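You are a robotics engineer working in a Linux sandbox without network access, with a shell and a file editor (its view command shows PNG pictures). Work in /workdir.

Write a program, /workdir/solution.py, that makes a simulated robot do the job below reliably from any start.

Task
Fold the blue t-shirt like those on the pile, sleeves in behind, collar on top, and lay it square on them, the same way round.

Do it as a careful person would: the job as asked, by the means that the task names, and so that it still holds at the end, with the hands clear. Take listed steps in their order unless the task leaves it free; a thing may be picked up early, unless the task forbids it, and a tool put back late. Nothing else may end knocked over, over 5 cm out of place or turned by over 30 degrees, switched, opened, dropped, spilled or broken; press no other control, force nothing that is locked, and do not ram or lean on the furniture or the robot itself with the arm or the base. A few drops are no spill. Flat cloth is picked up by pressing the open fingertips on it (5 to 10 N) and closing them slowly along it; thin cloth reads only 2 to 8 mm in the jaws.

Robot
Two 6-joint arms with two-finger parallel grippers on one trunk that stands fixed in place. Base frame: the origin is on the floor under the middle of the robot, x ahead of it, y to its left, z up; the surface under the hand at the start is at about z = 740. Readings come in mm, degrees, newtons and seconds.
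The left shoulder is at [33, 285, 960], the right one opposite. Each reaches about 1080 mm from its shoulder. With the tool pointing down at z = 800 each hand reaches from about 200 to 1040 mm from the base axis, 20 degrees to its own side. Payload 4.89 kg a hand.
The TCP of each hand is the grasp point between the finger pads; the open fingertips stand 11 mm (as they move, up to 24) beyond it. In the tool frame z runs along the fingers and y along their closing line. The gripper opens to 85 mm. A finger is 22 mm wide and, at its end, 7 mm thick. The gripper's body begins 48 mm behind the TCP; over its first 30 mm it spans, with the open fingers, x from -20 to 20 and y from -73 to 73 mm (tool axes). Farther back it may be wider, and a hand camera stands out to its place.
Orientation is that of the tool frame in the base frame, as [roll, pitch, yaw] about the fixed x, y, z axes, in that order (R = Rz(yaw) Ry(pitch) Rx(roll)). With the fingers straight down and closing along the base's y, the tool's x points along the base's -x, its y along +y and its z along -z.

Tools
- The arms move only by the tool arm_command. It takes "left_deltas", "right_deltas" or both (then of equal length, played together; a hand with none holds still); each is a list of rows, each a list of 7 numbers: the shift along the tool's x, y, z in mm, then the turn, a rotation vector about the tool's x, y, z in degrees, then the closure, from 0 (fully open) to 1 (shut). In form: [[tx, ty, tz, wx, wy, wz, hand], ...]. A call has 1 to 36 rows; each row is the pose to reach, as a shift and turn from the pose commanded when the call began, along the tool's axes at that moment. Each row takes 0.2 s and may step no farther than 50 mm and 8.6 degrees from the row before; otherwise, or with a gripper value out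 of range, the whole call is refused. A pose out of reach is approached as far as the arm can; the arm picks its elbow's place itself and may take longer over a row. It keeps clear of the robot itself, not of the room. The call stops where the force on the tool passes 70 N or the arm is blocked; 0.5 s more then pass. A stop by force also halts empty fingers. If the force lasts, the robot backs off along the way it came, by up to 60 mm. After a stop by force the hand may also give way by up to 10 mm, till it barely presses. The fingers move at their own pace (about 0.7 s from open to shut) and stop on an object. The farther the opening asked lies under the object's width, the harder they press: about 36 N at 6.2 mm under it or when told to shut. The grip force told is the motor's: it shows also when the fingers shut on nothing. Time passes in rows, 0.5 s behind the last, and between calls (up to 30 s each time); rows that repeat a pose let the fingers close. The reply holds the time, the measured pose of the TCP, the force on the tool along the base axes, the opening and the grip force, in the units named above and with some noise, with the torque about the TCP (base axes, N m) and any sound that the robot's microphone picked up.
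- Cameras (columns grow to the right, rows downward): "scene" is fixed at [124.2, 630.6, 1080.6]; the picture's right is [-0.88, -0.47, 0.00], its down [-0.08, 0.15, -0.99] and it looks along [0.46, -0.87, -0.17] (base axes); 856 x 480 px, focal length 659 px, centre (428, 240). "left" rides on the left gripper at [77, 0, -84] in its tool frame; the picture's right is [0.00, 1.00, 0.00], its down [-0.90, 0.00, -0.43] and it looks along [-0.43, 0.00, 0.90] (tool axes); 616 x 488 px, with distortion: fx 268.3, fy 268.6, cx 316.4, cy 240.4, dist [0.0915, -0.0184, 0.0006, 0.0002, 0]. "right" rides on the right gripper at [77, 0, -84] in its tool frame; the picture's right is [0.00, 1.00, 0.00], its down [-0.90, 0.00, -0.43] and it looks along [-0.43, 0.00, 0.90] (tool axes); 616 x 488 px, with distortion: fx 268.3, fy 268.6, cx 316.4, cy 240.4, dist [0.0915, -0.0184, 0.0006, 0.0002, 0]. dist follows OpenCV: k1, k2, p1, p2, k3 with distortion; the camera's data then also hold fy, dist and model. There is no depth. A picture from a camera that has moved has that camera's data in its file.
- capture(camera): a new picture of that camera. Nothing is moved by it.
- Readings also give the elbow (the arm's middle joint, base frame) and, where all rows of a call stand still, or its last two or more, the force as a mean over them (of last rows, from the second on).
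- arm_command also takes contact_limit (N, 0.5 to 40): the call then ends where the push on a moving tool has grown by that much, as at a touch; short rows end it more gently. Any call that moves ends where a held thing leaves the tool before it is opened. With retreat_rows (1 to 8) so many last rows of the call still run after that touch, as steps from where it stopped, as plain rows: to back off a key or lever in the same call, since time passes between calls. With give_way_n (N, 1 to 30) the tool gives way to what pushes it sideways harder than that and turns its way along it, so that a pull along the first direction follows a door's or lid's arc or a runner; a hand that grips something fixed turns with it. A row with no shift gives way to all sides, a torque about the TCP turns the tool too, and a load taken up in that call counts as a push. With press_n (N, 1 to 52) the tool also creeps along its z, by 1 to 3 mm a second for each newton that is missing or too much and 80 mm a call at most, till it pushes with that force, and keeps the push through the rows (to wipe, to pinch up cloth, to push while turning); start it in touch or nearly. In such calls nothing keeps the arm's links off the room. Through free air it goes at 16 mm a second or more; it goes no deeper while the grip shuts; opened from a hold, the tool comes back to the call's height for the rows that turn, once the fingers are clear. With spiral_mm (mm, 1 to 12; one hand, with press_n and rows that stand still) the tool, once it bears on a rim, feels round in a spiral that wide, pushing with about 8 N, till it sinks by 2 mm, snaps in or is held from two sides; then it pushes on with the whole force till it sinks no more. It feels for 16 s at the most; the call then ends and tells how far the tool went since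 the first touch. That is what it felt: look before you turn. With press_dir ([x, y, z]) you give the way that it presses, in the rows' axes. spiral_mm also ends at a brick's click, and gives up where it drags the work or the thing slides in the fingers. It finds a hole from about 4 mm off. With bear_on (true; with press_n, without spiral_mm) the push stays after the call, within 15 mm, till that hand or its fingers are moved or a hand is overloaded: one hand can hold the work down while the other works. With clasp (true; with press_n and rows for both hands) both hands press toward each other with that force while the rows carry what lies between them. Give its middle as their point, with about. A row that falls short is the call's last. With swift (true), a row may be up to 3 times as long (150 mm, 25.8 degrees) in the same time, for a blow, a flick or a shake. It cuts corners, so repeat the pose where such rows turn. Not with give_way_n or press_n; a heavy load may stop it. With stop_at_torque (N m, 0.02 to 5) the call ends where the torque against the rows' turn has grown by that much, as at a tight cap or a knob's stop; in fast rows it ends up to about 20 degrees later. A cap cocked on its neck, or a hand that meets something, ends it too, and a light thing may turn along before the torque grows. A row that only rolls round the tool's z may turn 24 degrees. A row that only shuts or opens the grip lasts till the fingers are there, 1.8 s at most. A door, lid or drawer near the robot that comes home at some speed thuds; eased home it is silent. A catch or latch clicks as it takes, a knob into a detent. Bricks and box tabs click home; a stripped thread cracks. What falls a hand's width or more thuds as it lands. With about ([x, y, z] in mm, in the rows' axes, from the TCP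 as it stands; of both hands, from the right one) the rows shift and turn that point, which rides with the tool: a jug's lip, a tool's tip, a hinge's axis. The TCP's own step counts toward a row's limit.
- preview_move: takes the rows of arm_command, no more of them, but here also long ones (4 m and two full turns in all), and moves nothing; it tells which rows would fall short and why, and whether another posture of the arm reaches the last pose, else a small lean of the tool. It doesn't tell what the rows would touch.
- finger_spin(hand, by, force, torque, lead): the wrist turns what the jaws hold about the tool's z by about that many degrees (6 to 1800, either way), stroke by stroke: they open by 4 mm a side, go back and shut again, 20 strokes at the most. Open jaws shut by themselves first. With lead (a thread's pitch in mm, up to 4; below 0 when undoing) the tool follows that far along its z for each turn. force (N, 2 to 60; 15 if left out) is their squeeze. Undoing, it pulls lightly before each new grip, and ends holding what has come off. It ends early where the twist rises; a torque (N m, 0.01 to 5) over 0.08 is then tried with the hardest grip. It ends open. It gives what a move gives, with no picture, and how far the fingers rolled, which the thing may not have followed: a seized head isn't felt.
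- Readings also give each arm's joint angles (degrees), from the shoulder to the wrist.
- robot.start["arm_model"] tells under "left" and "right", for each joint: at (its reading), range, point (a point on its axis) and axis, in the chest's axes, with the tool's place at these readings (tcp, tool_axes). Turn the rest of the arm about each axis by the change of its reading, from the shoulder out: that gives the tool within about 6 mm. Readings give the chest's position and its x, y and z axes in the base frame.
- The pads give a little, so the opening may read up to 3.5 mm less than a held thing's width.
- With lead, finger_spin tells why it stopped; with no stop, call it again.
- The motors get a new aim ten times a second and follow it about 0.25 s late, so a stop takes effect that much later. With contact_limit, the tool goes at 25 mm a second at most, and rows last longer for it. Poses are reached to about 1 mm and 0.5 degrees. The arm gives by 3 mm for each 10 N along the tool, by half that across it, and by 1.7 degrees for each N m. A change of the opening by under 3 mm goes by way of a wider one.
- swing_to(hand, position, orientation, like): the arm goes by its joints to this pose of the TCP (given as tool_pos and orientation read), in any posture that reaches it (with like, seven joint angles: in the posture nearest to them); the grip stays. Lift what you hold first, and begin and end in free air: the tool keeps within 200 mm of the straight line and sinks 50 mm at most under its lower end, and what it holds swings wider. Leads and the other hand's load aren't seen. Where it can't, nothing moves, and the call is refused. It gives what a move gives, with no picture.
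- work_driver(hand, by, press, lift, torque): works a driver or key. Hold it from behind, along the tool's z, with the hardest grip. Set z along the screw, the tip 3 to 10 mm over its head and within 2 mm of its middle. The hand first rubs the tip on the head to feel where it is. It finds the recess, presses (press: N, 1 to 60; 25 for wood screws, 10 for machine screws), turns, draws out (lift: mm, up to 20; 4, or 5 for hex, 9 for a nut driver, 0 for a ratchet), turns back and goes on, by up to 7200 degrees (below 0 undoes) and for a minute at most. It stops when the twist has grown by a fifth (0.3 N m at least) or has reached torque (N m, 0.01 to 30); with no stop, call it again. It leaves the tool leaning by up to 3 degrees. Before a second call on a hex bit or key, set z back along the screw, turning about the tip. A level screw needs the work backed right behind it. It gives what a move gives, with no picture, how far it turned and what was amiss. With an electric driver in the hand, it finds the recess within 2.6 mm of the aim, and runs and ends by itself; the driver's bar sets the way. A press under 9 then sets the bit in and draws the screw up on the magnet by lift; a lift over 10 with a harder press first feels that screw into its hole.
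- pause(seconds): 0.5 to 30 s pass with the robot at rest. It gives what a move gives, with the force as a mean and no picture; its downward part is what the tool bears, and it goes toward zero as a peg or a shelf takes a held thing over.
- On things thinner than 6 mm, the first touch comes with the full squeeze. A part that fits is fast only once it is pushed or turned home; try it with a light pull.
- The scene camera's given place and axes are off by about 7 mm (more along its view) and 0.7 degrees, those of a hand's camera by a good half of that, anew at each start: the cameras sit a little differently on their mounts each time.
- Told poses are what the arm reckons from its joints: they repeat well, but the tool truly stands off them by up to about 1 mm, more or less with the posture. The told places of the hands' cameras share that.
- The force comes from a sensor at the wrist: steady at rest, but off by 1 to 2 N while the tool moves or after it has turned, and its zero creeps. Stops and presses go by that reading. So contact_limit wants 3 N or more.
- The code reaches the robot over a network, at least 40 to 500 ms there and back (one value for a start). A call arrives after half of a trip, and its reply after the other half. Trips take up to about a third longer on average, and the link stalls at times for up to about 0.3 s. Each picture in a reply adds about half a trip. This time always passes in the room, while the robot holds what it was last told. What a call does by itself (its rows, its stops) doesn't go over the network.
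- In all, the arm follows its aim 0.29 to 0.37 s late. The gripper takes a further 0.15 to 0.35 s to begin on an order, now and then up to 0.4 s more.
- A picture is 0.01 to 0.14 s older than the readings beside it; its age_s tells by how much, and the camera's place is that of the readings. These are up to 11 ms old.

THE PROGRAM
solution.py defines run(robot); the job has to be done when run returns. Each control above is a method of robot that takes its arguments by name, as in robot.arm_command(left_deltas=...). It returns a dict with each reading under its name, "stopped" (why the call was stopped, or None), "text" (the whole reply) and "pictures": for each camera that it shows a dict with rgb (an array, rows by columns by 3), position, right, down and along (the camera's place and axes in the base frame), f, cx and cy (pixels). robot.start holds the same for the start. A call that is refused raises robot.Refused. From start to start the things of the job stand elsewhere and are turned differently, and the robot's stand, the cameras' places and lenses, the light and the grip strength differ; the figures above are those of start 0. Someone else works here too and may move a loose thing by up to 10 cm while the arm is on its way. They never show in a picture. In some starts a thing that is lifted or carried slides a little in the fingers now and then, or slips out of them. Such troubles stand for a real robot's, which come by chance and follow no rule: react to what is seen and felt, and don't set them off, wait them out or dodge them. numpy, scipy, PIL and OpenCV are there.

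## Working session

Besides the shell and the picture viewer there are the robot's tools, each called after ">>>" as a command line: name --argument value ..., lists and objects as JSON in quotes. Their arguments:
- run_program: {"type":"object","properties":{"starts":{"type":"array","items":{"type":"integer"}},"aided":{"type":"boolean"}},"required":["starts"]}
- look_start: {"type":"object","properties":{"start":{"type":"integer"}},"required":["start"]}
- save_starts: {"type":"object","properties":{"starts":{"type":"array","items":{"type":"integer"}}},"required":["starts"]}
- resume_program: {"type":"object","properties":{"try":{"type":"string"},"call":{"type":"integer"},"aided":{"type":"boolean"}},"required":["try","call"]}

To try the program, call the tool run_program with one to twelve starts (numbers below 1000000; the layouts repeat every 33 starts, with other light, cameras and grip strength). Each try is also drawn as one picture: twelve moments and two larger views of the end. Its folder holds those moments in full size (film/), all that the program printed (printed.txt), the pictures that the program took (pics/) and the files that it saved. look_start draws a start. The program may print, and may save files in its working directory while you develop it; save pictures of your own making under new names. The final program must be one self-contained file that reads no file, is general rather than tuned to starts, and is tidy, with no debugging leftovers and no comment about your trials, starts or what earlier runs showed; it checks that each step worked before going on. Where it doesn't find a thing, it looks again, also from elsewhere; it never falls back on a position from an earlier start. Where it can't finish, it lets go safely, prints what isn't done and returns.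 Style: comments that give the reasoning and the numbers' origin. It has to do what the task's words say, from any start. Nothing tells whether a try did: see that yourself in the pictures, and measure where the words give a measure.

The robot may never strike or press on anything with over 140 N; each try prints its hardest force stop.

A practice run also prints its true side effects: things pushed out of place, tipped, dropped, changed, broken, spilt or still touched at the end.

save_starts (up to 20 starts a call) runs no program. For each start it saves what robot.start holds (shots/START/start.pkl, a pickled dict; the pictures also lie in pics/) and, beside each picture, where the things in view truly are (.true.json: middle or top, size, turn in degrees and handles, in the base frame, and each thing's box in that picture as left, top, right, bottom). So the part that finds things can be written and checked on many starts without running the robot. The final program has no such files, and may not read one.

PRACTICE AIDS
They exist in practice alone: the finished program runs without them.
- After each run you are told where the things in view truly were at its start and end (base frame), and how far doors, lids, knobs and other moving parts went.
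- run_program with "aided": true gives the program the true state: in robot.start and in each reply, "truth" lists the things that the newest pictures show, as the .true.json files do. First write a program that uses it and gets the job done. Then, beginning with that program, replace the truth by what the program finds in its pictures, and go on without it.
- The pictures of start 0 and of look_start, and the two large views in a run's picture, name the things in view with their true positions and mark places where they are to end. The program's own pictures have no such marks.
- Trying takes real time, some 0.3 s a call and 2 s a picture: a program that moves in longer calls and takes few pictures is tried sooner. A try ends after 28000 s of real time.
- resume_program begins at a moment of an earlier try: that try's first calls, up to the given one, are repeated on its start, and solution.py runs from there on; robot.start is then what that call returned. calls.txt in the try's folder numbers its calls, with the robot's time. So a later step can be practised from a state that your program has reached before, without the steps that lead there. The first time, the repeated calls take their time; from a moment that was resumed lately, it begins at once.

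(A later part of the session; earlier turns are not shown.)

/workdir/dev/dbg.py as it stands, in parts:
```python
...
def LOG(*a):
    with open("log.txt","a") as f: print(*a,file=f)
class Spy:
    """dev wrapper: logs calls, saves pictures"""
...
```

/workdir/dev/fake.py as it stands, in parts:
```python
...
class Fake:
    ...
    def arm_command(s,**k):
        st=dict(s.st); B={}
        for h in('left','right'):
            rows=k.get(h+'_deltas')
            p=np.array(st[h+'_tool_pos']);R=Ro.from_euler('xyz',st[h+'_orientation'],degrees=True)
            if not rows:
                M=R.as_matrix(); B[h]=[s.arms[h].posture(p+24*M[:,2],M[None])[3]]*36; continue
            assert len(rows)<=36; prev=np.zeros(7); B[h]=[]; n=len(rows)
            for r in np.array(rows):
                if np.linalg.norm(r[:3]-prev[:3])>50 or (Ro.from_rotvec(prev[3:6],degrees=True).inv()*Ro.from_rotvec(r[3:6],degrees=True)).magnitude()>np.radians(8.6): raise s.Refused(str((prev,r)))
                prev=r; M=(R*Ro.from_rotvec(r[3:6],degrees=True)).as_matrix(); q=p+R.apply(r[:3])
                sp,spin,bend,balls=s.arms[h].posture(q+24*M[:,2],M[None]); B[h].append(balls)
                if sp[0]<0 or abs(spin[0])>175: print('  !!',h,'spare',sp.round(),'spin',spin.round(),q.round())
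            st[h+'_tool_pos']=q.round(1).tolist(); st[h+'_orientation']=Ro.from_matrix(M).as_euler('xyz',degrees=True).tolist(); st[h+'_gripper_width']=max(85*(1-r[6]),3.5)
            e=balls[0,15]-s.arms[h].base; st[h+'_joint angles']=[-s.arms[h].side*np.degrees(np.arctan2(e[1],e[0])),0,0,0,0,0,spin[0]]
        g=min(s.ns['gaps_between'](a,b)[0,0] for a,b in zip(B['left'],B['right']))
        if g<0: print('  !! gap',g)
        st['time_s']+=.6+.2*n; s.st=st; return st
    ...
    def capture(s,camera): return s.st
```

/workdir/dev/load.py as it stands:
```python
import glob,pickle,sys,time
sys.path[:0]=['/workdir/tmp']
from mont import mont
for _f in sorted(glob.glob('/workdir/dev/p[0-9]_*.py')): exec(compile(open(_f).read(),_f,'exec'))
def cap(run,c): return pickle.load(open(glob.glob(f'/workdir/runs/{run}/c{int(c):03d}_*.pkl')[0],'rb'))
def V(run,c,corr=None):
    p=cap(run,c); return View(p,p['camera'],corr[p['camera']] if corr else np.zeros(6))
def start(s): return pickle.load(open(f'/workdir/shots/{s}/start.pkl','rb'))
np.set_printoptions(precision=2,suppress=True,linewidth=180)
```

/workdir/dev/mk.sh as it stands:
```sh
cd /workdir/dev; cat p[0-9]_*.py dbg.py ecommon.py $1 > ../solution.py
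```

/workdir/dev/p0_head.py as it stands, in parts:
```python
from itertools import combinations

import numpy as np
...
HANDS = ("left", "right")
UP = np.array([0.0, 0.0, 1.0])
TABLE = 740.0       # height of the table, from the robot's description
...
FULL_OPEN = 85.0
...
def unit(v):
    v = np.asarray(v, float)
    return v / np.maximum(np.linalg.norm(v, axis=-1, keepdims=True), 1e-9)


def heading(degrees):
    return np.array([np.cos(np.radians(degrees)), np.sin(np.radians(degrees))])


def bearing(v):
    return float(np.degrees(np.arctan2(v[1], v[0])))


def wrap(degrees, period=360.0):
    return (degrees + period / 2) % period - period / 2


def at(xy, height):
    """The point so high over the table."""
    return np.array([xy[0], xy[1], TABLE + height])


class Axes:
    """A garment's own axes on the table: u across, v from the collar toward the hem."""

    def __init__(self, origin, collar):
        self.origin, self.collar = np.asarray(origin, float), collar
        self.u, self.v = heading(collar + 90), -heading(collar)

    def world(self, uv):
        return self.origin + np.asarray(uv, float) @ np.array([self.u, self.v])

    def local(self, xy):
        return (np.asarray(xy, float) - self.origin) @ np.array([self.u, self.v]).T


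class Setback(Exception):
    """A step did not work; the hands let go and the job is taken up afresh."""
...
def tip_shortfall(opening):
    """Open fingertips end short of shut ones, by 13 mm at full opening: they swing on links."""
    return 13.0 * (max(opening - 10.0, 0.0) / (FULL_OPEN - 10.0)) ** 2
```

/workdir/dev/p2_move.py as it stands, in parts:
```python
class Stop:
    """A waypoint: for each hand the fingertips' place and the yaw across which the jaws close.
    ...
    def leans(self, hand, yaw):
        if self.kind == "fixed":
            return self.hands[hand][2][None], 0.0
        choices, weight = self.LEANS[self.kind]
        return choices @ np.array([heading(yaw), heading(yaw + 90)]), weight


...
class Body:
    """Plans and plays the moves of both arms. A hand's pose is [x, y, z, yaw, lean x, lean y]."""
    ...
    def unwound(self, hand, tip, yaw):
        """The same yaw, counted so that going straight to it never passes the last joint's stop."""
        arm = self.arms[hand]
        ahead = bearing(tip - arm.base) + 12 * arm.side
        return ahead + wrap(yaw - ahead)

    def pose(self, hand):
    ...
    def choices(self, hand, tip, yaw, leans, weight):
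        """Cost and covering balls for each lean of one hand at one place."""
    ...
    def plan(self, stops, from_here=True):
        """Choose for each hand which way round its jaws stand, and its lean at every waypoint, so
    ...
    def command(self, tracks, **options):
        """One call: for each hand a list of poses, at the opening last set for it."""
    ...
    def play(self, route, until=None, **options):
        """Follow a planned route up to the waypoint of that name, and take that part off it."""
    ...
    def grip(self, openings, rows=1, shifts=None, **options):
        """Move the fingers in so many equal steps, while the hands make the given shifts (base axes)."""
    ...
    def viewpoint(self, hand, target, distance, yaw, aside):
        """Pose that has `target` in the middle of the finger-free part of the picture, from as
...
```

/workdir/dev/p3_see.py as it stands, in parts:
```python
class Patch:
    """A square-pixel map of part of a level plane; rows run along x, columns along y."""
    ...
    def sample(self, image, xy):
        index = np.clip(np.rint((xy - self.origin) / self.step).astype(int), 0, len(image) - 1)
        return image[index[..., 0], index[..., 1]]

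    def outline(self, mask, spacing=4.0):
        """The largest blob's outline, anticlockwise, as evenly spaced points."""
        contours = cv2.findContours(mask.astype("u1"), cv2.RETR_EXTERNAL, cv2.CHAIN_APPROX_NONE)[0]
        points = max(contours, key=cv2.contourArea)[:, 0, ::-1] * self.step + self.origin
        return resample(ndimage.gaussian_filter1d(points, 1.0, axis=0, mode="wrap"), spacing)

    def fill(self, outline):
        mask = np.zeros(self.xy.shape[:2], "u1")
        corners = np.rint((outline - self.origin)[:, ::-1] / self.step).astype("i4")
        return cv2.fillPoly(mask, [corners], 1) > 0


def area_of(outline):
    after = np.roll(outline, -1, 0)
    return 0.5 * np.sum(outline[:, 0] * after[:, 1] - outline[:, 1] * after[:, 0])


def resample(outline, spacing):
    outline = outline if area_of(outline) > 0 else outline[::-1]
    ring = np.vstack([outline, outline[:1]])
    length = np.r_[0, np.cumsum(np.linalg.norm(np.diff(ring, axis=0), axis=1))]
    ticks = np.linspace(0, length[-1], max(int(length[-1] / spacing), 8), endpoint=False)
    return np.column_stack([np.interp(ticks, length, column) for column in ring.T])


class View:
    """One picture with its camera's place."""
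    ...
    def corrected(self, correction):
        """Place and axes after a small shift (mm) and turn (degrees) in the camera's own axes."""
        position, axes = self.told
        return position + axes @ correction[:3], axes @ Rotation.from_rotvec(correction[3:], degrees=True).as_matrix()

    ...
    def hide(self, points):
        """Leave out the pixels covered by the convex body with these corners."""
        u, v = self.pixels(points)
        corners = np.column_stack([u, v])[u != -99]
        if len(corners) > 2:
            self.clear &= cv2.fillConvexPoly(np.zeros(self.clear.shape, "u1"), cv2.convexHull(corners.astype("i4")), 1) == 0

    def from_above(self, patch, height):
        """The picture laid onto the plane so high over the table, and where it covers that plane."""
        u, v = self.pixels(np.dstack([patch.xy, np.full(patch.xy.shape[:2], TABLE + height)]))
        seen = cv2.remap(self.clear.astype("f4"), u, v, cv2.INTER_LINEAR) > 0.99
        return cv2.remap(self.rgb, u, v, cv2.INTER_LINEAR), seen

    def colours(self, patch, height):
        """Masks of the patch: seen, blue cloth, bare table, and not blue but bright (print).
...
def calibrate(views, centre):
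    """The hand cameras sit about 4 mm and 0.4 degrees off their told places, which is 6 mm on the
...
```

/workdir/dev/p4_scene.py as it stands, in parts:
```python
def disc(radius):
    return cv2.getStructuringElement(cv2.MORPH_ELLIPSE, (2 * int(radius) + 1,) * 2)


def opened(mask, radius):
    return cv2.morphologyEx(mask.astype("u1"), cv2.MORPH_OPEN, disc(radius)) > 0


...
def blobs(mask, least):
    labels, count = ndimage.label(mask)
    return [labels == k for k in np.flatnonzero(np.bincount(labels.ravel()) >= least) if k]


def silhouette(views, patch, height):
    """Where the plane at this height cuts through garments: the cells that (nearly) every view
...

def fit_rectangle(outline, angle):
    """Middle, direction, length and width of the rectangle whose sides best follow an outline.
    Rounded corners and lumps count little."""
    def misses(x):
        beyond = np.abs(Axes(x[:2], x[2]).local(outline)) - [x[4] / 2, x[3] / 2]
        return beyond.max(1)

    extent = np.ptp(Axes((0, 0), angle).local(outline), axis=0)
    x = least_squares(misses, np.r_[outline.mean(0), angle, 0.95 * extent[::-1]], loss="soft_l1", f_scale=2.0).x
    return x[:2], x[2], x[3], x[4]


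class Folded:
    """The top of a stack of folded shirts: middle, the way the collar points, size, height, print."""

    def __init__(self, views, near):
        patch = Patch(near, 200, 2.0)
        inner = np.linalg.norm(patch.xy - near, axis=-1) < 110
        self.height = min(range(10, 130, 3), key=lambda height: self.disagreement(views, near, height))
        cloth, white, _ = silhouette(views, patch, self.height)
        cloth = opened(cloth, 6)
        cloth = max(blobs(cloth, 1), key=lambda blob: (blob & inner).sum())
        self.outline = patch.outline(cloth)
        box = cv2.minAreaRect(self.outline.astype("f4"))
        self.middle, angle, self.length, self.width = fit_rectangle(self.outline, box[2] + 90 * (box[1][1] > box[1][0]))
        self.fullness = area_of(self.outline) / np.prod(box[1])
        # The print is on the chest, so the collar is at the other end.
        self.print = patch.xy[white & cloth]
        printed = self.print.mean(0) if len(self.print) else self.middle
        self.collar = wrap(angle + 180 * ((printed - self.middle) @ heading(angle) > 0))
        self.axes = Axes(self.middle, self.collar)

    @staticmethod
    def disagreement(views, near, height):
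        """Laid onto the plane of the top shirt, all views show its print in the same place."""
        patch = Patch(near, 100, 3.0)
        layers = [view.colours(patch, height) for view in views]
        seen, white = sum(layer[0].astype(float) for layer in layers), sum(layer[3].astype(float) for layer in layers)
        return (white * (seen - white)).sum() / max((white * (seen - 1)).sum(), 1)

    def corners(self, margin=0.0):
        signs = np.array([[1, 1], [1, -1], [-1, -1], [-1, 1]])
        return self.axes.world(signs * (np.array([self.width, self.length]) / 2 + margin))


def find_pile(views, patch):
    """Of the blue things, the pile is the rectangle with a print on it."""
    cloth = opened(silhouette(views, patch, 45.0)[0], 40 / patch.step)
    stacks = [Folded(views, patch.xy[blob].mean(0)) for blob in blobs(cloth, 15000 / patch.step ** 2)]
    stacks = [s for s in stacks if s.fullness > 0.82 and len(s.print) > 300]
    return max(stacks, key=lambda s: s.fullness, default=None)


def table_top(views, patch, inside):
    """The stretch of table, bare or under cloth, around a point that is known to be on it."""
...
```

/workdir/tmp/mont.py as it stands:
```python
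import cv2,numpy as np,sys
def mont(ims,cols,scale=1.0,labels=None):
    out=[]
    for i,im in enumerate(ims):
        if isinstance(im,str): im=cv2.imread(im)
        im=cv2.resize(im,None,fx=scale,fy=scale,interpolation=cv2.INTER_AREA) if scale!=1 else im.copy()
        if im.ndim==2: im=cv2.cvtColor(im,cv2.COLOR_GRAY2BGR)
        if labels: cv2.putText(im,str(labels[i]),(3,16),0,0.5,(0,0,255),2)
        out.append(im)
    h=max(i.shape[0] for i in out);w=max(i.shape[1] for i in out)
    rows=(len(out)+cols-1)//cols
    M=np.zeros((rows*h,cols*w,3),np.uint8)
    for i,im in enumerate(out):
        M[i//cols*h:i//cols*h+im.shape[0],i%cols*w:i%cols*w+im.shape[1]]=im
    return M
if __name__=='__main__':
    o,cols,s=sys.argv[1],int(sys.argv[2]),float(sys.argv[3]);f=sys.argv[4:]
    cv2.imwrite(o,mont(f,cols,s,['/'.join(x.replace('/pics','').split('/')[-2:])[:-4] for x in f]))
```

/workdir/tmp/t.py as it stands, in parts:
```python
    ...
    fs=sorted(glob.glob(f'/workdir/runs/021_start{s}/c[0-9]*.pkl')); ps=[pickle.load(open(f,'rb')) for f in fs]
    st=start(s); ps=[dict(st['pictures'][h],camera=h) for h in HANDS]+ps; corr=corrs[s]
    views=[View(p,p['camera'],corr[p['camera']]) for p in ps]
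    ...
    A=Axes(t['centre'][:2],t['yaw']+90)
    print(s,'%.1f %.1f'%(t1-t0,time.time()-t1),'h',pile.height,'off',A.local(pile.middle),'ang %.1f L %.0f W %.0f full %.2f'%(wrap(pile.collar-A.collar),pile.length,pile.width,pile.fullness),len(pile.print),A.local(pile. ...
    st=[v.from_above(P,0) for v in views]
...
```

View /workdir/tmp/a.png

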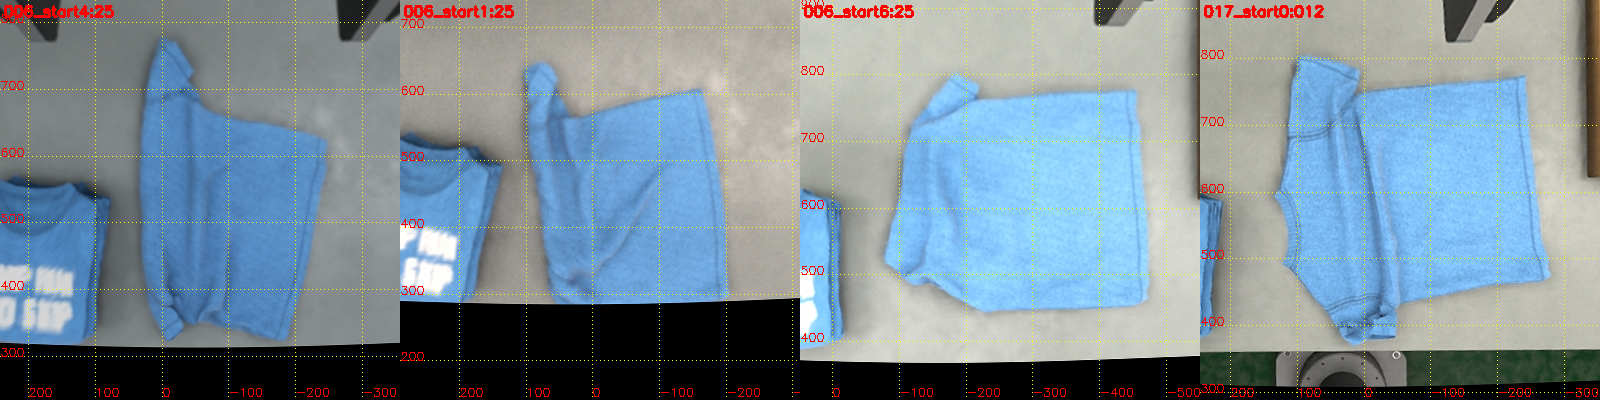

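```bash
cd /workdir/dev; python3 - <<'EOF'
s=open('p0_head.py').read()
s=s.replace("""    return np.array([np.cos(np.radians(degrees)), np.sin(np.radians(degrees))])
""","""    return np.stack([np.cos(np.radians(degrees)), np.sin(np.radians(degrees))], -1)
""")
s=s.replace("""        return self.origin + np.asarray(uv, float) @ np.array([self.u, self.v])
""","""        uv = np.asarray(uv, float)
        return self.origin + uv[..., :1] * self.u + uv[..., 1:] * self.v
""")
s=s.replace("from itertools import combinations\n","from collections import namedtuple\nfrom itertools import combinations\n")
s=s.replace('''def wrap(''','''def cross(a, b):
    return a[..., 0] * b[..., 1] - a[..., 1] * b[..., 0]


def wrap(''')
s=s.replace('''class Axes:''','''def mirrored(u, v):
    return np.array([[u, v], [-u, v]], float)


class Axes:''')
open('p0_head.py','w').write(s)
s=open('p3_see.py').read()
s=s.replace("""    after = np.roll(outline, -1, 0)
    return 0.5 * np.sum(outline[:, 0] * after[:, 1] - outline[:, 1] * after[:, 0])
""","""    return 0.5 * cross(outline, np.roll(outline, -1, 0)).sum()
""")
open('p3_see.py','w').write(s)
s=open('p4_scene.py').read()
a=s.index("def fit_rectangle"); b=s.index("class Folded")
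s=s[:a]+'''def fit_box(outline, angle):
    """The box around an outline, turned like the rectangle that best follows its sides (rounded
    corners and lumps count little there). Gives its axes, from its middle, and (width, length)."""
    def misses(x):
        return (np.abs(Axes(x[:2], x[2]).local(outline)) - x[3:] / 2).max(1)

    guess = np.r_[outline.mean(0), angle, 0.95 * np.ptp(Axes((0, 0), angle).local(outline), axis=0)]
    axes = Axes((0, 0), least_squares(misses, guess, loss="soft_l1", f_scale=2.0).x[2])
    local = axes.local(outline)
    return Axes(axes.world((local.min(0) + local.max(0)) / 2), axes.collar), np.ptp(local, axis=0)


'''+s[b:]
a=s.index("        cloth, white, _ = silhouette(views, patch, self.height)"); b=s.index("    @staticmethod")
s=s[:a]+'''        # The rounded edges lie about 10 mm lower than the top.
        cloth = opened(silhouette(views, patch, self.height - 10)[0], 2)
        cloth = max(blobs(cloth, 1), key=lambda blob: (blob & inner).sum())
        self.outline = patch.outline(cloth)
        _, sides, angle = cv2.minAreaRect(self.outline.astype("f4"))
        axes, self.size = fit_box(self.outline, angle + 90 * (sides[1] > sides[0]))
        self.fullness = area_of(self.outline) / self.size.prod()
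        # The print is on the chest, so the collar is at the other end.
        self.print = patch.xy[cloth & silhouette(views, patch, self.height)[1]]
        self.axes = Axes(axes.origin, wrap(axes.collar + 180 * (axes.local(self.print)[:, 1].sum() < 0)))

'''+s[b:]
s=s.replace("(np.array([self.width, self.length]) / 2 + margin)","(self.size / 2 + margin)")
open('p4_scene.py','w').write(s)
EOF
cat > p5_shirt.py <<'EOF'
# Half the outline of such a shirt lying flat, (u, v) in mm as measured from above: back of the
# neck, collar point, shoulder, the cuff's two corners, armpit, hem corner.
HALF_PATTERN = np.array([(0, 14), (30, 11), (52, 0), (62, 13), (94, 31), (125, 42),
                         (228, 92), (195, 177), (155, 165), (142, 405)], float)
PATTERN = resample(np.vstack([HALF_PATTERN, HALF_PATTERN[:0:-1] * [-1, 1]]), 8.0)
CUFF, HEM = HALF_PATTERN[6:8].mean(0), HALF_PATTERN[-1]


def align(model, outline, axes, mutual=False, scale=15.0):
    """Shift and turn `axes` until the `model` points (in these axes) lie on the outline; points
    more than about `scale` off count little. Gives the axes and the mean distance left."""
    on_outline, on_model = cKDTree(outline), cKDTree(model)
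    for _ in range(25):
        a, b = model, outline[on_outline.query(axes.world(model))[1]]
        if mutual:
            a, b = np.vstack([a, model[on_model.query(axes.local(outline))[1]]]), np.vstack([b, outline])
        gaps = np.linalg.norm(axes.world(a) - b, axis=1)
        weights = 1 / (1 + (gaps / scale) ** 2)
        from_middle, to_middle = np.average(a, 0, weights), np.average(b, 0, weights)
        a, b = axes.world(a) - axes.world(from_middle), b - to_middle
        collar = axes.collar + np.degrees(np.arctan2(weights @ cross(a, b), weights @ (a * b).sum(1)))
        axes = Axes(Axes(to_middle, collar).world(-from_middle), collar)
    return axes, np.minimum(gaps, 50).mean()


class Shirt:
    """The loose shirt as it is seen from above."""

    def __init__(self, outline, face_up, axes=None):
        self.outline, self.face_up, self.axes = outline, face_up, axes
        self.middle = (outline.min(0) + outline.max(0)) / 2
        self.spread = area_of(outline) / area_of(PATTERN)
        if axes is None:
            guesses = [Axes(Axes(outline.mean(0), a).world(-PATTERN.mean(0)), a) for a in range(0, 360, 15)]
            self.axes, self.misfit = min((align(PATTERN, outline[::2], g, True) for g in guesses), key=lambda f: f[1])

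    def local(self):
        return self.axes.local(self.outline)

    def extreme(self, direction, v_range=(-np.inf, np.inf)):
        """The outline's farthest point in a direction, in the shirt's axes."""
        points = self.local()
        points = points[(points[:, 1] > v_range[0]) & (points[:, 1] < v_range[1])]
        return points[np.argmax(points @ direction)]

    def edge(self, start, direction):
        """Where the ray from `start` last leaves the outline, in the shirt's axes."""
        points = self.local() - start
        return start + np.multiply(direction, (points @ direction - 50 * np.maximum(abs(cross(points, np.array(direction))) - 3, 0)).max())

    def hem_corners(self):
        return np.array([self.extreme((side, 1)) for side in (1, -1)])

    def cuffs(self):
        return np.array([self.extreme((side, -0.15), (20, 230)) for side in (1, -1)])

    def tips(self):
        """The two points of the outline that lie farthest apart."""
        apart = np.linalg.norm(self.outline[:, None] - self.outline, axis=-1)
        return self.outline[list(np.unravel_index(apart.argmax(), apart.shape))]

    def outward(self, tip):
        """The direction in which a corner of the outline points."""
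        nearby = self.outline[np.linalg.norm(self.outline - tip, axis=1) < 45]
        return bearing(tip - nearby.mean(0) + 5 * unit(tip - self.middle))


EOF
cd ../tmp; cat > t2.py <<'EOF'
exec(open('/workdir/dev/load.py').read())
ims=[];L=[]
def draw(im,P,o,col,closed=True): cv2.polylines(im,[np.rint((o-P.origin)[:,::-1]/P.step).astype('i4')],closed,col,1)
for s in (0,1,4,6,8,12):
  for c in (2,13,25):
    r=f'006_start{s}'; views=[V(r,c),V(r,c+1)]; t=[t for t in cap(r,c)['truth'] if t['name']=='blue t-shirt'][0]
    P=Patch(t['centre'],330,2.5); cl,wh,se=silhouette(views,P,4); cl=opened(cl,1); cl=[b for b in blobs(cl,500) if P.sample(b,np.array(t['centre'][:2]))][0]
    t0=time.time(); S=Shirt(P.outline(cl),False); im=views[0].from_above(P,4)[0].copy()
    draw(im,P,S.outline,(255,255,0)); draw(im,P,S.axes.world(PATTERN),(255,0,0))
    for p in (S.tips() if c==2 else S.axes.world(np.r_[S.hem_corners(),S.cuffs()])): draw(im,P,np.array([p-30*heading(S.outward(p)),p+14*heading(S.outward(p))]),(0,0,0))
    ims.append(im[::-1,::-1,::-1].copy()); L.append('%.2f %.1f'%(S.spread,S.misfit))
print(time.time()-t0,t)
cv2.imwrite('a.png',mont(ims,6,1,L))
EOF
rm -f a.png; python3 t2.py
```

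```text
0.1823256015777588 {'name': 'blue t-shirt', 'centre': [495.0, -95.0, 747.0], 'corners': [[315.0, 18.0, 751.0], [372.0, -329.0, 753.0], [640.0, -314.0, 747.0], [702.0, 29.0, 750.0]], 'top_z': 781.0, 'own_corners': [[640.0, -314.0, 747.0], [371.0, -328.0, 742.0], [353.0, 19.0, 779.0], [702.0, 29.0, 750.0]], 'lies_open': 0.85, 'neck': [468.0, 97.0, 742.0]}
```

View /workdir/tmp/a.png

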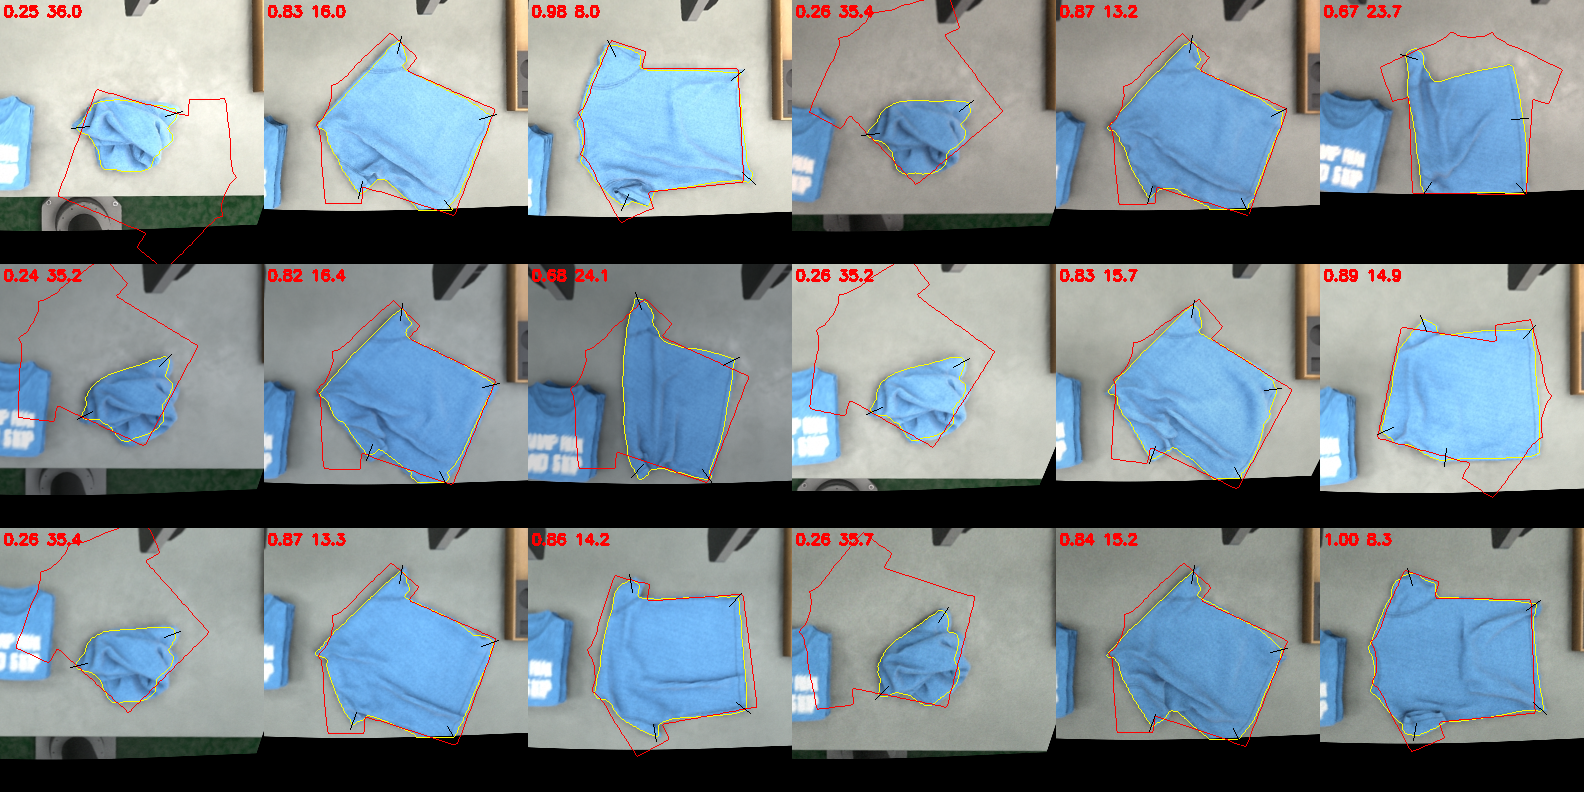

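```bash
cd /workdir/dev
cat > p6_hold.py <<'EOF'
OPENING = 44.0      # jaws before a pinch: the inner finger INSET inside the edge, the outer one clear of it
INSET = 28.0

# The inner finger comes down on `point` and stays there, so that the garment is not dragged; the
# outer one slides in from the bearing `outward`, which may be varied by `slack` to gain reach.
Pinch = namedtuple("Pinch", "point outward slack")
# Where both hands' fingertips go next.
Leg = namedtuple("Leg", "points height kind speed name", defaults=("low", 150.0, None))


class Hold:
    """The planned route on which two hands pinch the cloth, carry it along legs and rise again."""

    def __init__(self, body, pinches, legs, level=0.0, from_here=True):
        self.cost, self.route = np.inf, None
        self.forward = unit(np.mean(legs[-1].points, 0) - np.mean(legs[-2].points, 0))
        legs = legs + [Leg(legs[-1].points + 15 * self.forward, legs[-1].height + 70)]
        held = np.array([pinch.point for pinch in pinches])
        rough = awkwardness(body, [(held, 0)] + [leg[:2] for leg in legs])
        for k in np.argsort(rough):
            if self.cost < body.IMPOSSIBLE and rough[k] > min(rough) + 3:
                break
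            hands = HANDS[::1 - 2 * k]
            ways = [self.easiest_way(body, h, pinch) for h, pinch in zip(hands, pinches)]
            cost, route = body.plan(self.stops(hands, held, ways, legs, level), from_here)
            cost += sum(((way - pinch.outward) / 30) ** 2 for way, pinch in zip(ways, pinches))
            if cost < self.cost:
                self.cost, self.route = cost, route
                self.shifts = {h: np.r_[-OPENING / 2 * heading(way), 0] for h, way in zip(hands, ways)}

    @staticmethod
    def easiest_way(body, hand, pinch):
        """A pinching hand can lean only across its closing line, so far away that line must turn."""
        def cost(way):
            tip = at(pinch.point + OPENING / 2 * heading(way), 0)
            yaws = [body.unwound(hand, tip, way + turn) for turn in (90, -90)]
            return ((way - pinch.outward) / 30) ** 2 + 2 * min(
                body.choices(hand, tip, yaw, *Stop(None, "pinch").leans(hand, yaw))[0][0] for yaw in yaws)

        return min(pinch.outward + np.linspace(-1, 1, 9) * pinch.slack, key=cost)

    @staticmethod
    def stops(hands, held, ways, legs, level):
        """Both hands turn with the line between them, and never the way round that crosses the arms."""
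        sides = np.array([1, -1] if hands == HANDS else [-1, 1])

        def stop(points, height, turn, *rest):
            return Stop({h: (at(p, height), way + 90 + turn) for h, p, way in zip(hands, points, ways)}, *rest)

        def state(points, height):
            line = sides @ points
            return np.r_[np.mean(points, 0), 90 + wrap(bearing(line) - 90), np.linalg.norm(line), height]

        jaws = held + OPENING / 2 * heading(ways)
        stops = [stop(jaws, level + 90, 0, "pinch", 230.0, "over"),
                 stop(jaws, level + 3 - tip_shortfall(OPENING), 0, "pinch", 120.0, "down")]
        first = before = state(held, level)
        for leg in legs:
            after = state(leg.points, leg.height)
            for step in np.linspace(before, after, int(abs(after[2] - before[2]) // 35) + 2)[1:]:
                points = step[:2] + np.outer(sides, heading(step[2])) * step[3] / 2
                stops.append(stop(points, step[4], step[2] - first[2], leg.kind, leg.speed))
            stops[-1].name, before = leg.name, after
        return stops


def awkwardness(body, path):
    """A quick guess at what a hold costs, for each way of sharing it between the hands. `path`
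    lists (pair of points, height); the pairs may be whole arrays of candidates."""
    bases = np.array([body.arms[h].base[:2] for h in HANDS])
    costs = [0.0, 0.0]
    for k, order in enumerate((1, -1)):
        for points, height in path:
            points = points[..., ::order, :]
            distance = np.linalg.norm(points - bases, axis=-1)
            far = distance + 0.25 * max(height - 220, 0)     # upright hands reach 920 mm, leaning ones 1060
            reach = (np.maximum([(far - 860) / 100, (far - 1030) / 20, (350 - distance) / 60], 0) ** 2).sum((0, -1))
            uncrossed = cross(unit(points - bases), unit(points[..., :1, :] - points[..., 1:, :])).max(-1)
            costs[k] = costs[k] + (reach + (np.maximum(0.8 - uncrossed, 0) / 0.3) ** 2) / len(path)
    return costs


def laying(held, ends, way, length=390.0):
    """Lift cloth until it hangs free, then draw it down along `way`. The hands go a little faster
    than they sink, so that what already lies on the table is pulled smooth."""
    return [Leg(held, 100, speed=200.0),
            Leg(ends - (length + 10) * way, length + 30, "free", 230.0, "hung"),
            Leg(ends - (length - 20) * way, length - 10, "free", 230.0),
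            Leg(ends - 80 * way, 50, speed=230.0),
            Leg(ends, 8, speed=120.0, name="laid")]


def folding(axes, starts, ends, outward, drop, rise=0.42):
    """Turn an edge over, on an arc flatter than the half circle so that the rest is not pulled along."""
    starts, ends = axes.world(starts), axes.world(ends)
    height = rise * np.linalg.norm(ends - starts, axis=1)
    legs = []
    for angle in np.radians([45, 90, 135, 180]):
        part = (1 - np.cos(angle)) / 2
        legs.append(Leg(starts + part * (ends - starts), part * drop + height * np.sin(angle)))
    return [Pinch(p, bearing(outward), 30) for p in starts], legs[:-1] + [legs[-1]._replace(name="laid")]


EOF
python3 - <<'EOF'
s=open('p6_hold.py').read()
# heights may differ between the hands
s=s.replace("""        def stop(points, height, turn, *rest):
            return Stop({h: (at(p, height), way + 90 + turn) for h, p, way in zip(hands, points, ways)}, *rest)
""","""        def stop(points, height, turn, *rest):
            places = zip(hands, points, height + np.zeros(2), ways)
            return Stop({h: (at(p, z), way + 90 + turn) for h, p, z, way in places}, *rest)
""")
s=s.replace("np.linalg.norm(line), height]","np.linalg.norm(line), height + np.zeros(2)]")
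s=s.replace("stop(points, step[4], step[2]","stop(points, step[4:], step[2]")
s=s.replace("0.25 * max(height - 220, 0) ","0.25 * np.maximum(height - 220, 0) ")
s=s.replace("# Where both hands' fingertips go next.","# Where both hands' fingertips go next, at one height or each at its own.")
s+='''def side_fold(axes, cuff, corner, half_width):
    """Sleeve and hem corner go in together. The fold runs narrower toward the hem, so that the
    lower half later hides behind the upper. The bend itself takes up about 12 mm."""
    side = np.sign(cuff[0])
    starts = np.array([cuff - [side * INSET, 0], corner - [side * INSET, 18]])
    lines = side * (half_width - np.array(TAPER))
    ends = np.column_stack([2 * lines - starts[:, 0] + side * 12, starts[:, 1]])
    return folding(axes, starts, ends, side * axes.u, 12)


def hem_fold(axes, hem_points, length):
    """The hem goes up behind the shoulders. The thick bend takes up about 30 mm."""
    starts = hem_points - [0, INSET]
    ends = np.column_stack([starts[:, 0], 2 * length - starts[:, 1] + 30])
    return folding(axes, starts, ends, axes.v, 20)


def stacking(axes, length, pile):
    """Hang the packet up by its fold, which pins all flaps, set its collar on the pile's collar
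    and lower it toward the pile's fold: that turns it face up. `axes` start at its collar."""
    held = axes.world(mirrored(GRIP_U, length - 32))
    hang = length - 6
    over_pile = lambda v: pile.axes.world(mirrored(-GRIP_U, v - length / 2))
    legs = [Leg(held - 0.3 * hang * axes.v, 0.68 * hang),
            Leg(held - 0.8 * hang * axes.v, hang + 20),
            Leg(held - 0.8 * hang * axes.v, hang + pile.height + 40, name="hung"),
            Leg(over_pile(-10), hang + pile.height + 40, speed=180.0, name="above"),
            Leg(over_pile(0), hang + pile.height, speed=100.0),
            Leg(over_pile(0.55 * hang), 0.62 * hang + pile.height, speed=120.0),
            Leg(over_pile(hang - 10), pile.height + 19, speed=120.0, name="laid")]
    return [Pinch(p, axes.collar + 180, 15) for p in held], legs


TAPER = (8, 16)
GRIP_U = 58.0


'''
open('p6_hold.py','w').write(s)
EOF
cat > p7_job.py <<'EOF'
class Job:
    def __init__(self, robot):
        self.robot, self.body = robot, Body(robot)
        self.corrections = {h: np.zeros(6) for h in HANDS}
        self.pile = self.map = self.top = self.room = self.spot = None

    # ---- looking

    def pictures(self):
        return [View(self.robot.capture(camera=h)["pictures"][h], h, self.corrections[h]) for h in HANDS]

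    def view(self, target, distance, aside=130.0, apart=0.0, ahead=None, turns=(0, 0)):
        """Both cameras look at `target` (or at points `apart` to each side of it), each from its own side."""
        body = self.body
        ahead = bearing(target) if ahead is None else ahead
        for extra in (0, 60, 120):
            left = heading(ahead + 90)
            cost, route = body.plan([Stop({h: body.viewpoint(h, at(target + s * apart * left, 0), distance,
                                                             ahead + turn, s * (aside + extra) * left)
                                           for h, s, turn in zip(HANDS, (1, -1), turns)}, "fixed")])
            if cost < body.IMPOSSIBLE:
                body.opening = {h: FULL_OPEN for h in HANDS}
                self.go(route)
                return self.pictures()
        return []

    def survey(self):
        """Find the blue things, then look at them from several sides: that corrects the cameras'
        places, and gives the pile and the free part of the table."""
        views = [View(self.robot.start["pictures"][h], h) for h in HANDS]
        patch = Patch((650, 0), 800, 4.0)
        for elsewhere in ((600, 0), (550, 350), (550, -350), None):
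            blue = opened(np.any([view.colours(patch, 30.0)[1] for view in views], 0), 8)
            blue = patch.xy[blue & (patch.xy[..., 0] > 200)]        # the arms have light blue caps
            if len(blue) > 1000:
                break
            if elsewhere is None:
                raise Setback("no blue shirts are to be seen")
            views += self.view(np.array(elsewhere, float), 600)
        middle = blue.mean(0)
        ahead = wrap(bearing(np.linalg.eigh(np.cov(blue.T))[1][:, 0]), 180)
        views += self.view(middle + 60 * heading(ahead), 600, 60, 150, ahead)
        for distance, aside, turn in ((430, 20, -80), (430, 60, 75), (380, 0, -150), (380, 0, 0)):
            views += self.view(middle, distance, aside, 150, ahead, (turn, -turn))
        self.corrections = calibrate(views, middle)
        for view in views:
            view.position, view.axes = view.corrected(self.corrections[view.camera])
        self.map = Patch(middle, 800, 4.0)
        pile = find_pile(views, self.map)
        if pile is None:
            raise Setback("the pile of folded shirts is not to be seen")
        self.top = table_top(views, self.map, pile.axes.origin)
        self.note_pile(pile)

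    def note_pile(self, pile):
        """Work out the free table, and the heights that hands and arms must keep above."""
        self.pile, patch = pile, self.map
        under_pile = patch.fill(pile.corners(12))
        free = self.top & ~under_pile
        self.room = (ndimage.distance_transform_edt(free) - ndimage.distance_transform_edt(~free)) * patch.step
        # Whatever is not bare table counts as 70 mm high, except the gap between table and robot.
        behind_edge = np.any([patch.sample(self.top, k * patch.xy) for k in np.linspace(0.3, 0.94, 17)], 0)
        things = cv2.dilate((under_pile | (behind_edge & ~self.top)).astype("u1"), disc(24 / patch.step))
        heights = TABLE + things * max(70.0, pile.height + 10)
        self.body.ground = lambda xy: patch.sample(heights, xy)

    def see_shirt(self, near, distance=560.0, height=4.0):
        """The loose shirt's outline, and whether its print shows."""
        for _ in range(4):
            views = self.view(near, distance)
            for view in views:
                view.hide(np.array([at(c, h) for c in self.pile.corners(14) for h in (0, self.pile.height)]))
            patch = Patch(near, 480, 2.0)
            cloth, white, seen = silhouette(views, patch, height)
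            cloth = opened(cloth, 2) & (self.map.sample(self.room, patch.xy) > -60)
            found = max(blobs(cloth, 3000), key=np.sum, default=None)
            if found is not None:
                outline = patch.outline(found)
                cut = patch.sample(cv2.dilate((~seen).astype("u1"), disc(3)), outline) > 0
                cut &= ~patch.sample(patch.fill(self.pile.corners(50)), outline)
                if cut.sum() < 3:
                    return outline, (white & found).sum() > 500
                near = outline.mean(0)
            distance = min(distance + 80, 700)
        raise Setback("the loose shirt is not to be seen")

    # ---- choosing places on the table

    def places(self, footprint):
        """Many ways to lay something down, and what each costs for lack of room."""
        cells = self.map.xy[::5, ::5][self.room[::5, ::5] > 130]
        cells = cells[np.linalg.norm(cells, axis=1) < 1000]
        collars = np.tile(np.arange(0.0, 360, 10), len(cells))[:, None]
        axes = Axes(np.repeat(cells, 36, 0)[:, None], collars)
        axes = Axes(axes.world(-footprint.mean(0)), collars)
        room = self.map.sample(self.room, axes.world(footprint)).min(1)
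        return axes, (np.maximum(45 - room, 0) / 18) ** 2

    @staticmethod
    def best_places(axes, costs, count):
        """The cheapest few that differ from each other."""
        costs = costs.copy()
        for _ in range(count):
            k = costs.argmin()
            place = Axes(axes.origin[k, 0], axes.collar[k, 0])
            yield place, costs[k]
            costs[(np.linalg.norm(axes.origin[:, 0] - place.origin, axis=1) < 70)
                  & (abs(wrap(axes.collar[:, 0] - place.collar)) < 15)] = np.inf

    def choose_spot(self):
        """Where the shirt should lie, face down, for every fold and the way to the pile to be in reach."""
        body, (width, length) = self.body, self.pile.size
        axes, costs = self.places(np.vstack([PATTERN[::3], mirrored(50, -40)]))
        paths = [[(axes.world(mirrored(HEM[0], 0)), 420), (axes.world(mirrored(*HEM)), 0)],
                 [(axes.world(mirrored(GRIP_U, v)), 0) for v in (HEM[1], 80)],
                 [(axes.world(mirrored(GRIP_U, length)), 0), (self.pile.axes.world(mirrored(-GRIP_U, 0)), 0)]]
        paths += [[(axes.world(np.array([CUFF, HEM]) * [side, 1]), 0)] for side in (1, -1)]
        costs = costs + sum(np.minimum(*awkwardness(body, path)) for path in paths)
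        best = (np.inf, None)
        for k, (place, cost) in enumerate(self.best_places(axes, costs, 12)):
            if k > 3 and best[0] < body.IMPOSSIBLE:
                break
            steps = [side_fold(place, CUFF * [side, 1], HEM * [side, 1], width / 2) for side in (1, -1)]
            steps += [hem_fold(place, mirrored(48, HEM[1]), length), stacking(place, length, self.pile)]
            cost = 3 * cost + sum(Hold(body, *step, from_here=False).cost for step in steps)
            if cost < best[0]:
                best = (cost, place)
        self.spot = best[1]

    # ---- handling

    def go(self, route, until=None):
        if not self.body.play(route, until):
            raise Setback(f"a move fell short ({self.body.now['stopped'] or 'out of reach'})")

    def take(self, hold):
        body = self.body
        if hold.cost >= body.IMPOSSIBLE:
            raise Setback("the cloth is out of reach")
        body.opening = {h: OPENING for h in HANDS}
        self.go(hold.route, "over")
        self.go(hold.route, "down")
        body.grip({h: 0.0 for h in HANDS}, 6, hold.shifts, press_n=6.5)
        self.check_held()

    def check_held(self):
        """Two layers of this cloth read 1.4 mm or more; empty jaws read 0."""
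        if min(self.body.now[h + "_gripper_width"] for h in HANDS) < 0.6:
            raise Setback("a hand holds no cloth")

    def carry(self, hold, until):
        self.go(hold.route, until)
        self.check_held()

    def tauten(self, hold, most):
        """Move the hands apart until the cloth pulls, and keep that width for the rest of the route."""
        body = self.body
        apart = lambda: np.linalg.norm(body.tip("left") - body.tip("right"))
        before, line = apart(), np.r_[unit(body.tip("left") - body.tip("right")), 0, 0, 0]
        sides = dict(zip(HANDS, (0.5, -0.5)))
        body.play([(Stop(None, speed=25.0), {h: body.pose(h) + sides[h] * most * line for h in HANDS})], contact_limit=3)
        gain = apart() - before - 8 * bool(body.now["stopped"])
        for _, poses in hold.route:
            for h in HANDS:
                poses[h] += sides[h] * gain * line

    def put_down(self, hold):
        """The hands move on while they open, so that the rear finger does not push the cloth back."""
        self.carry(hold, "laid")
        self.body.grip({h: 30.0 for h in HANDS}, 3, {h: np.r_[15 * hold.forward, 0] for h in HANDS})
        self.go(hold.route)

    # ---- the steps

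    def corner_pinches(self, shirt, corners):
        return [Pinch(c - INSET * heading(shirt.outward(c)), shirt.outward(c), 60) for c in corners]

    def open_out(self, shirt):
        """Hang a crumpled shirt up by its two farthest tips and draw it out on the table."""
        body = self.body
        tips = shirt.tips()
        if cross(tips[0] - tips[1], shirt.outline.mean(0) - tips[1]) < 0:
            tips = tips[::-1]       # so the side that lies on top stays on top
        pinches = self.corner_pinches(shirt, tips)
        held = np.array([pinch.point for pinch in pinches])
        half = min(np.linalg.norm(held[0] - held[1]), 400) / 2
        axes, costs = self.places(resample(np.array([(170, -10), (190, 300), (80, 410), (-80, 410), (-190, 300), (-170, -10)]), 30))
        paths = [[(held, 0), (axes.world(mirrored(150, 400)), 420), (axes.world(mirrored(150, 0)), 0)],
                 [(axes.world(mirrored(150, 370)), 0), (self.spot.world(mirrored(*HEM)), 0)]]
        costs = costs + sum(np.minimum(*awkwardness(body, path)) for path in paths)
        holds = [(Hold(body, pinches, laying(held, place.world(mirrored(half + 15, 0)), -place.v)), cost)
                 for place, cost in self.best_places(axes, costs, 5)]
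        hold = min(holds, key=lambda pair: pair[0].cost + 5 * pair[1])[0]
        return self.hang_and_lay(hold, 70)

    def hang_and_lay(self, hold, most):
        self.take(hold)
        self.carry(hold, "hung")
        self.tauten(hold, most)
        self.put_down(hold)
        return np.mean([self.body.tip(h)[:2] for h in HANDS], 0) - 200 * hold.forward

    def pull_sleeves(self, shirt):
        """A sleeve that is tucked in does not fall out by itself; pulling both cuffs apart frees it."""
        pinches = self.corner_pinches(shirt, shirt.axes.world(shirt.cuffs()))
        held = np.array([pinch.point for pinch in pinches])
        ends = shirt.axes.world(mirrored(180, 85))
        hold = Hold(self.body, pinches, [Leg(held, 40), Leg(ends + 20 * shirt.axes.v, 60, name="hung"), Leg(ends, 8, name="laid")])
        self.hang_and_lay(hold, 100)
        return shirt.middle

    def lay_by_hem(self, shirt):
        """Hung by its hem corners the shirt falls straight; lay it face down on the chosen spot."""
        pinches = self.corner_pinches(shirt, shirt.axes.world(shirt.hem_corners()))
        held = np.array([pinch.point for pinch in pinches])
        ends = self.spot.world(mirrored(-115 if shirt.face_up else 115, HEM[1] - 15))
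        return self.hang_and_lay(Hold(self.body, pinches, laying(held, ends, self.spot.v)), 70)

    def follow(self, shirt, untouched, height):
        """Look again after a fold; the part of the outline that was left alone tells any shift."""
        outline, face_up = self.see_shirt(shirt.middle, 500.0, height)
        local = shirt.local()
        return Shirt(outline, face_up, align(local[untouched(*local.T)], outline, shirt.axes, scale=5.0)[0])

    def turn_over(self, step, level=0.0):
        hold = Hold(self.body, *step, level)
        self.take(hold)
        self.put_down(hold)

    def fold(self, shirt):
        width, length = self.pile.size
        for side in (1, -1):
            cuff = shirt.edge(np.array([0, CUFF[1] - 15]), (side, 0))
            corner = shirt.extreme((side, 1))
            corner = shirt.edge(np.array([0, corner[1] - 18]), (side, 0)) + [0, 18]
            self.turn_over(side_fold(shirt.axes, cuff, corner, width / 2))
            shirt = self.follow(shirt, lambda u, v: (side * u < 0) | ((side * u < 65) & (v < 100)), 7.0)
        hem = np.array([shirt.edge(np.array([u, 0]), (0, 1)) for u in (48, -48)])
        self.turn_over(hem_fold(shirt.axes, hem, length), 2.0)
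        return self.follow(shirt, lambda u, v: v < length - 60, 14.0)

    def stack(self, packet):
        axes, size = fit_box(packet.outline, packet.axes.collar)
        hold = Hold(self.body, *stacking(Axes(axes.world((0, -size[1] / 2)), axes.collar), size[1], self.pile), 5.0)
        self.take(hold)
        self.carry(hold, "hung")
        self.carry(hold, "above")
        self.put_down(hold)

    def see_pile(self):
        near = self.pile.axes.origin
        views = self.view(near, 420, ahead=self.pile.axes.collar) + self.view(near, 420, turns=(-70, 70))
        return Folded(views, near)


EOF
cat > ecommon.py <<'EOF'
import inspect as _insp
R1=lambda v:np.round(np.asarray(v,float)).astype(int).tolist()
def dump(name,**k): _pickle.dump(k,open(name+".pk","wb"))
class Dev(Job):
    def survey(s):
        r=s.robot
        if not all(h in r.start.get("pictures",{}) for h in HANDS): r.start["pictures"]={h:r.capture(camera=h)["pictures"][h] for h in HANDS}
        Job.survey(s); p=s.pile; LOG("#pile",R1(p.axes.origin),round(p.axes.collar,1),R1(p.size),p.height); dump("corr",**s.corrections)
    def choose_spot(s):
        t=_time.process_time(); Job.choose_spot(s); LOG("#spot",R1(s.spot.origin),s.spot.collar,"cpu %.1f"%(_time.process_time()-t))
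    def take(s,hold):
        LOG("#hold",_insp.stack()[2].function,round(hold.cost,1),[(st.name,[R1(p[h]) for h in HANDS]) for st,p in hold.route if st.name in("down","laid")])
        dump("h%03d"%s.robot.n,pts=[(st.name,[p[h].copy() for h in HANDS]) for st,p in hold.route if st.name in("down","laid")],shifts=hold.shifts)
        Job.take(s,hold); LOG("#width",[s.body.now[h+"_gripper_width"] for h in HANDS])
    def tauten(s,hold,most):
        d=lambda:round(np.linalg.norm(s.body.tip("left")-s.body.tip("right"))); a=d(); Job.tauten(s,hold,most); LOG("#taut",a,d(),bool(s.body.now["stopped"]))
    def carry(s,hold,until):
        Job.carry(s,hold,until); s.robot.capture(camera="scene")
    def note(s,sh):
        dump("s%03d"%s.robot.n,outline=sh.outline,origin=sh.axes.origin,collar=sh.axes.collar)
        LOG("#shirt",s.robot.n,R1(sh.axes.origin),round(sh.axes.collar,1),"spread %.2f misfit %.1f"%(sh.spread,getattr(sh,"misfit",0)),sh.face_up,"L",R1([sh.edge(np.array([u,0]),(0,1))[1] for u in(-50,0,50)]),"W",R1([[sh.edge(np.array([0,v]),(k,0))[0] for k in(-1,1)] for v in(60,120,190,280,370) if v<sh.local()[:,1].max()]))
        return sh
    def look(s,near): return s.note(Shirt(*s.see_shirt(near)))
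    def follow(s,*a): return s.note(Job.follow(s,*a))
    def final(s):
        f=s.see_pile(); p=s.pile
        LOG("#final",R1(p.axes.local(f.axes.origin)),"ang %.1f"%wrap(f.axes.collar-p.axes.collar),R1(f.size),"h",f.height,"full %.2f"%f.fullness,"print",len(f.print),R1(p.axes.local(f.print.mean(0))) if len(f.print) else None,{k:s.robot.truth["blue t-shirt"][k] for k in("top_z",)} if s.robot.truth else "")
        s.robot.capture(camera="scene")
EOF
cat > e16.py <<'EOF'
class G(Dev):
    def fold(self,shirt):
        width,length=self.pile.size
        hem=np.array([shirt.edge(np.array([u,0]),(0,1)) for u in(108,-108)])
        self.turn_over(hem_fold(shirt.axes,hem,length))
        shirt=self.follow(shirt,lambda u,v:v<150,7.0)
        for side in(1,-1):
            L=shirt.edge(np.array([side*100,0]),(0,1))[1]
            starts=np.array([shirt.edge(np.array([0,v]),(side,0))-[side*INSET,0] for v in(108,L-24)])
            ends=np.column_stack([side*(width+16)-starts[:,0],starts[:,1]])
            self.turn_over(folding(shirt.axes,starts,ends,side*shirt.axes.u,24,0.45),2.0)
            shirt=self.follow(shirt,lambda u,v:(side*u<0)|((side*u<65)&(v<100)),12.0)
        return shirt
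def shake(j):
    b=j.body; n=np.cross(UP,unit(b.tip("left")-b.tip("right"))); P={h:b.pose(h) for h in HANDS}
    b.command({h:[P[h]+np.r_[n*a+UP*z,0,0,0] for a,z in[(50,0),(-50,0)]*3+[(0,0)]*7] for h in HANDS},swift=True)
def run(robot):
    r=Spy(robot); key=int(r.truth["blue t-shirt"]["centre"][0])
    V={524:"tug",464:"tug g",517:"plain",478:"plain g",558:"shake1",501:"shake2 g",484:"tug",407:"tug g",394:"shake2",666:"tug",660:"tug g",473:"shake1 g"}.get(key,"tug"); LOG("#V",V)
    j=(G if V.endswith(" g") else Dev)(r); j.survey(); j.choose_spot()
    def shaking(hold,most): 
        shake(j); Dev.tauten(j,hold,most)
    sh=j.look(np.array(r.truth["blue t-shirt"]["centre"][:2]))
    if "shake1" in V: j.tauten=shaking
    sh=j.look(j.open_out(sh)); j.__dict__.pop("tauten",0)
    if "tug" in V: sh=j.look(j.pull_sleeves(sh))
    if "shake2" in V: j.tauten=shaking
    sh=j.look(j.lay_by_hem(sh))
    j.stack(j.fold(sh)); j.final()
EOF
sh mk.sh e16.py
```

```text
(no output)
```

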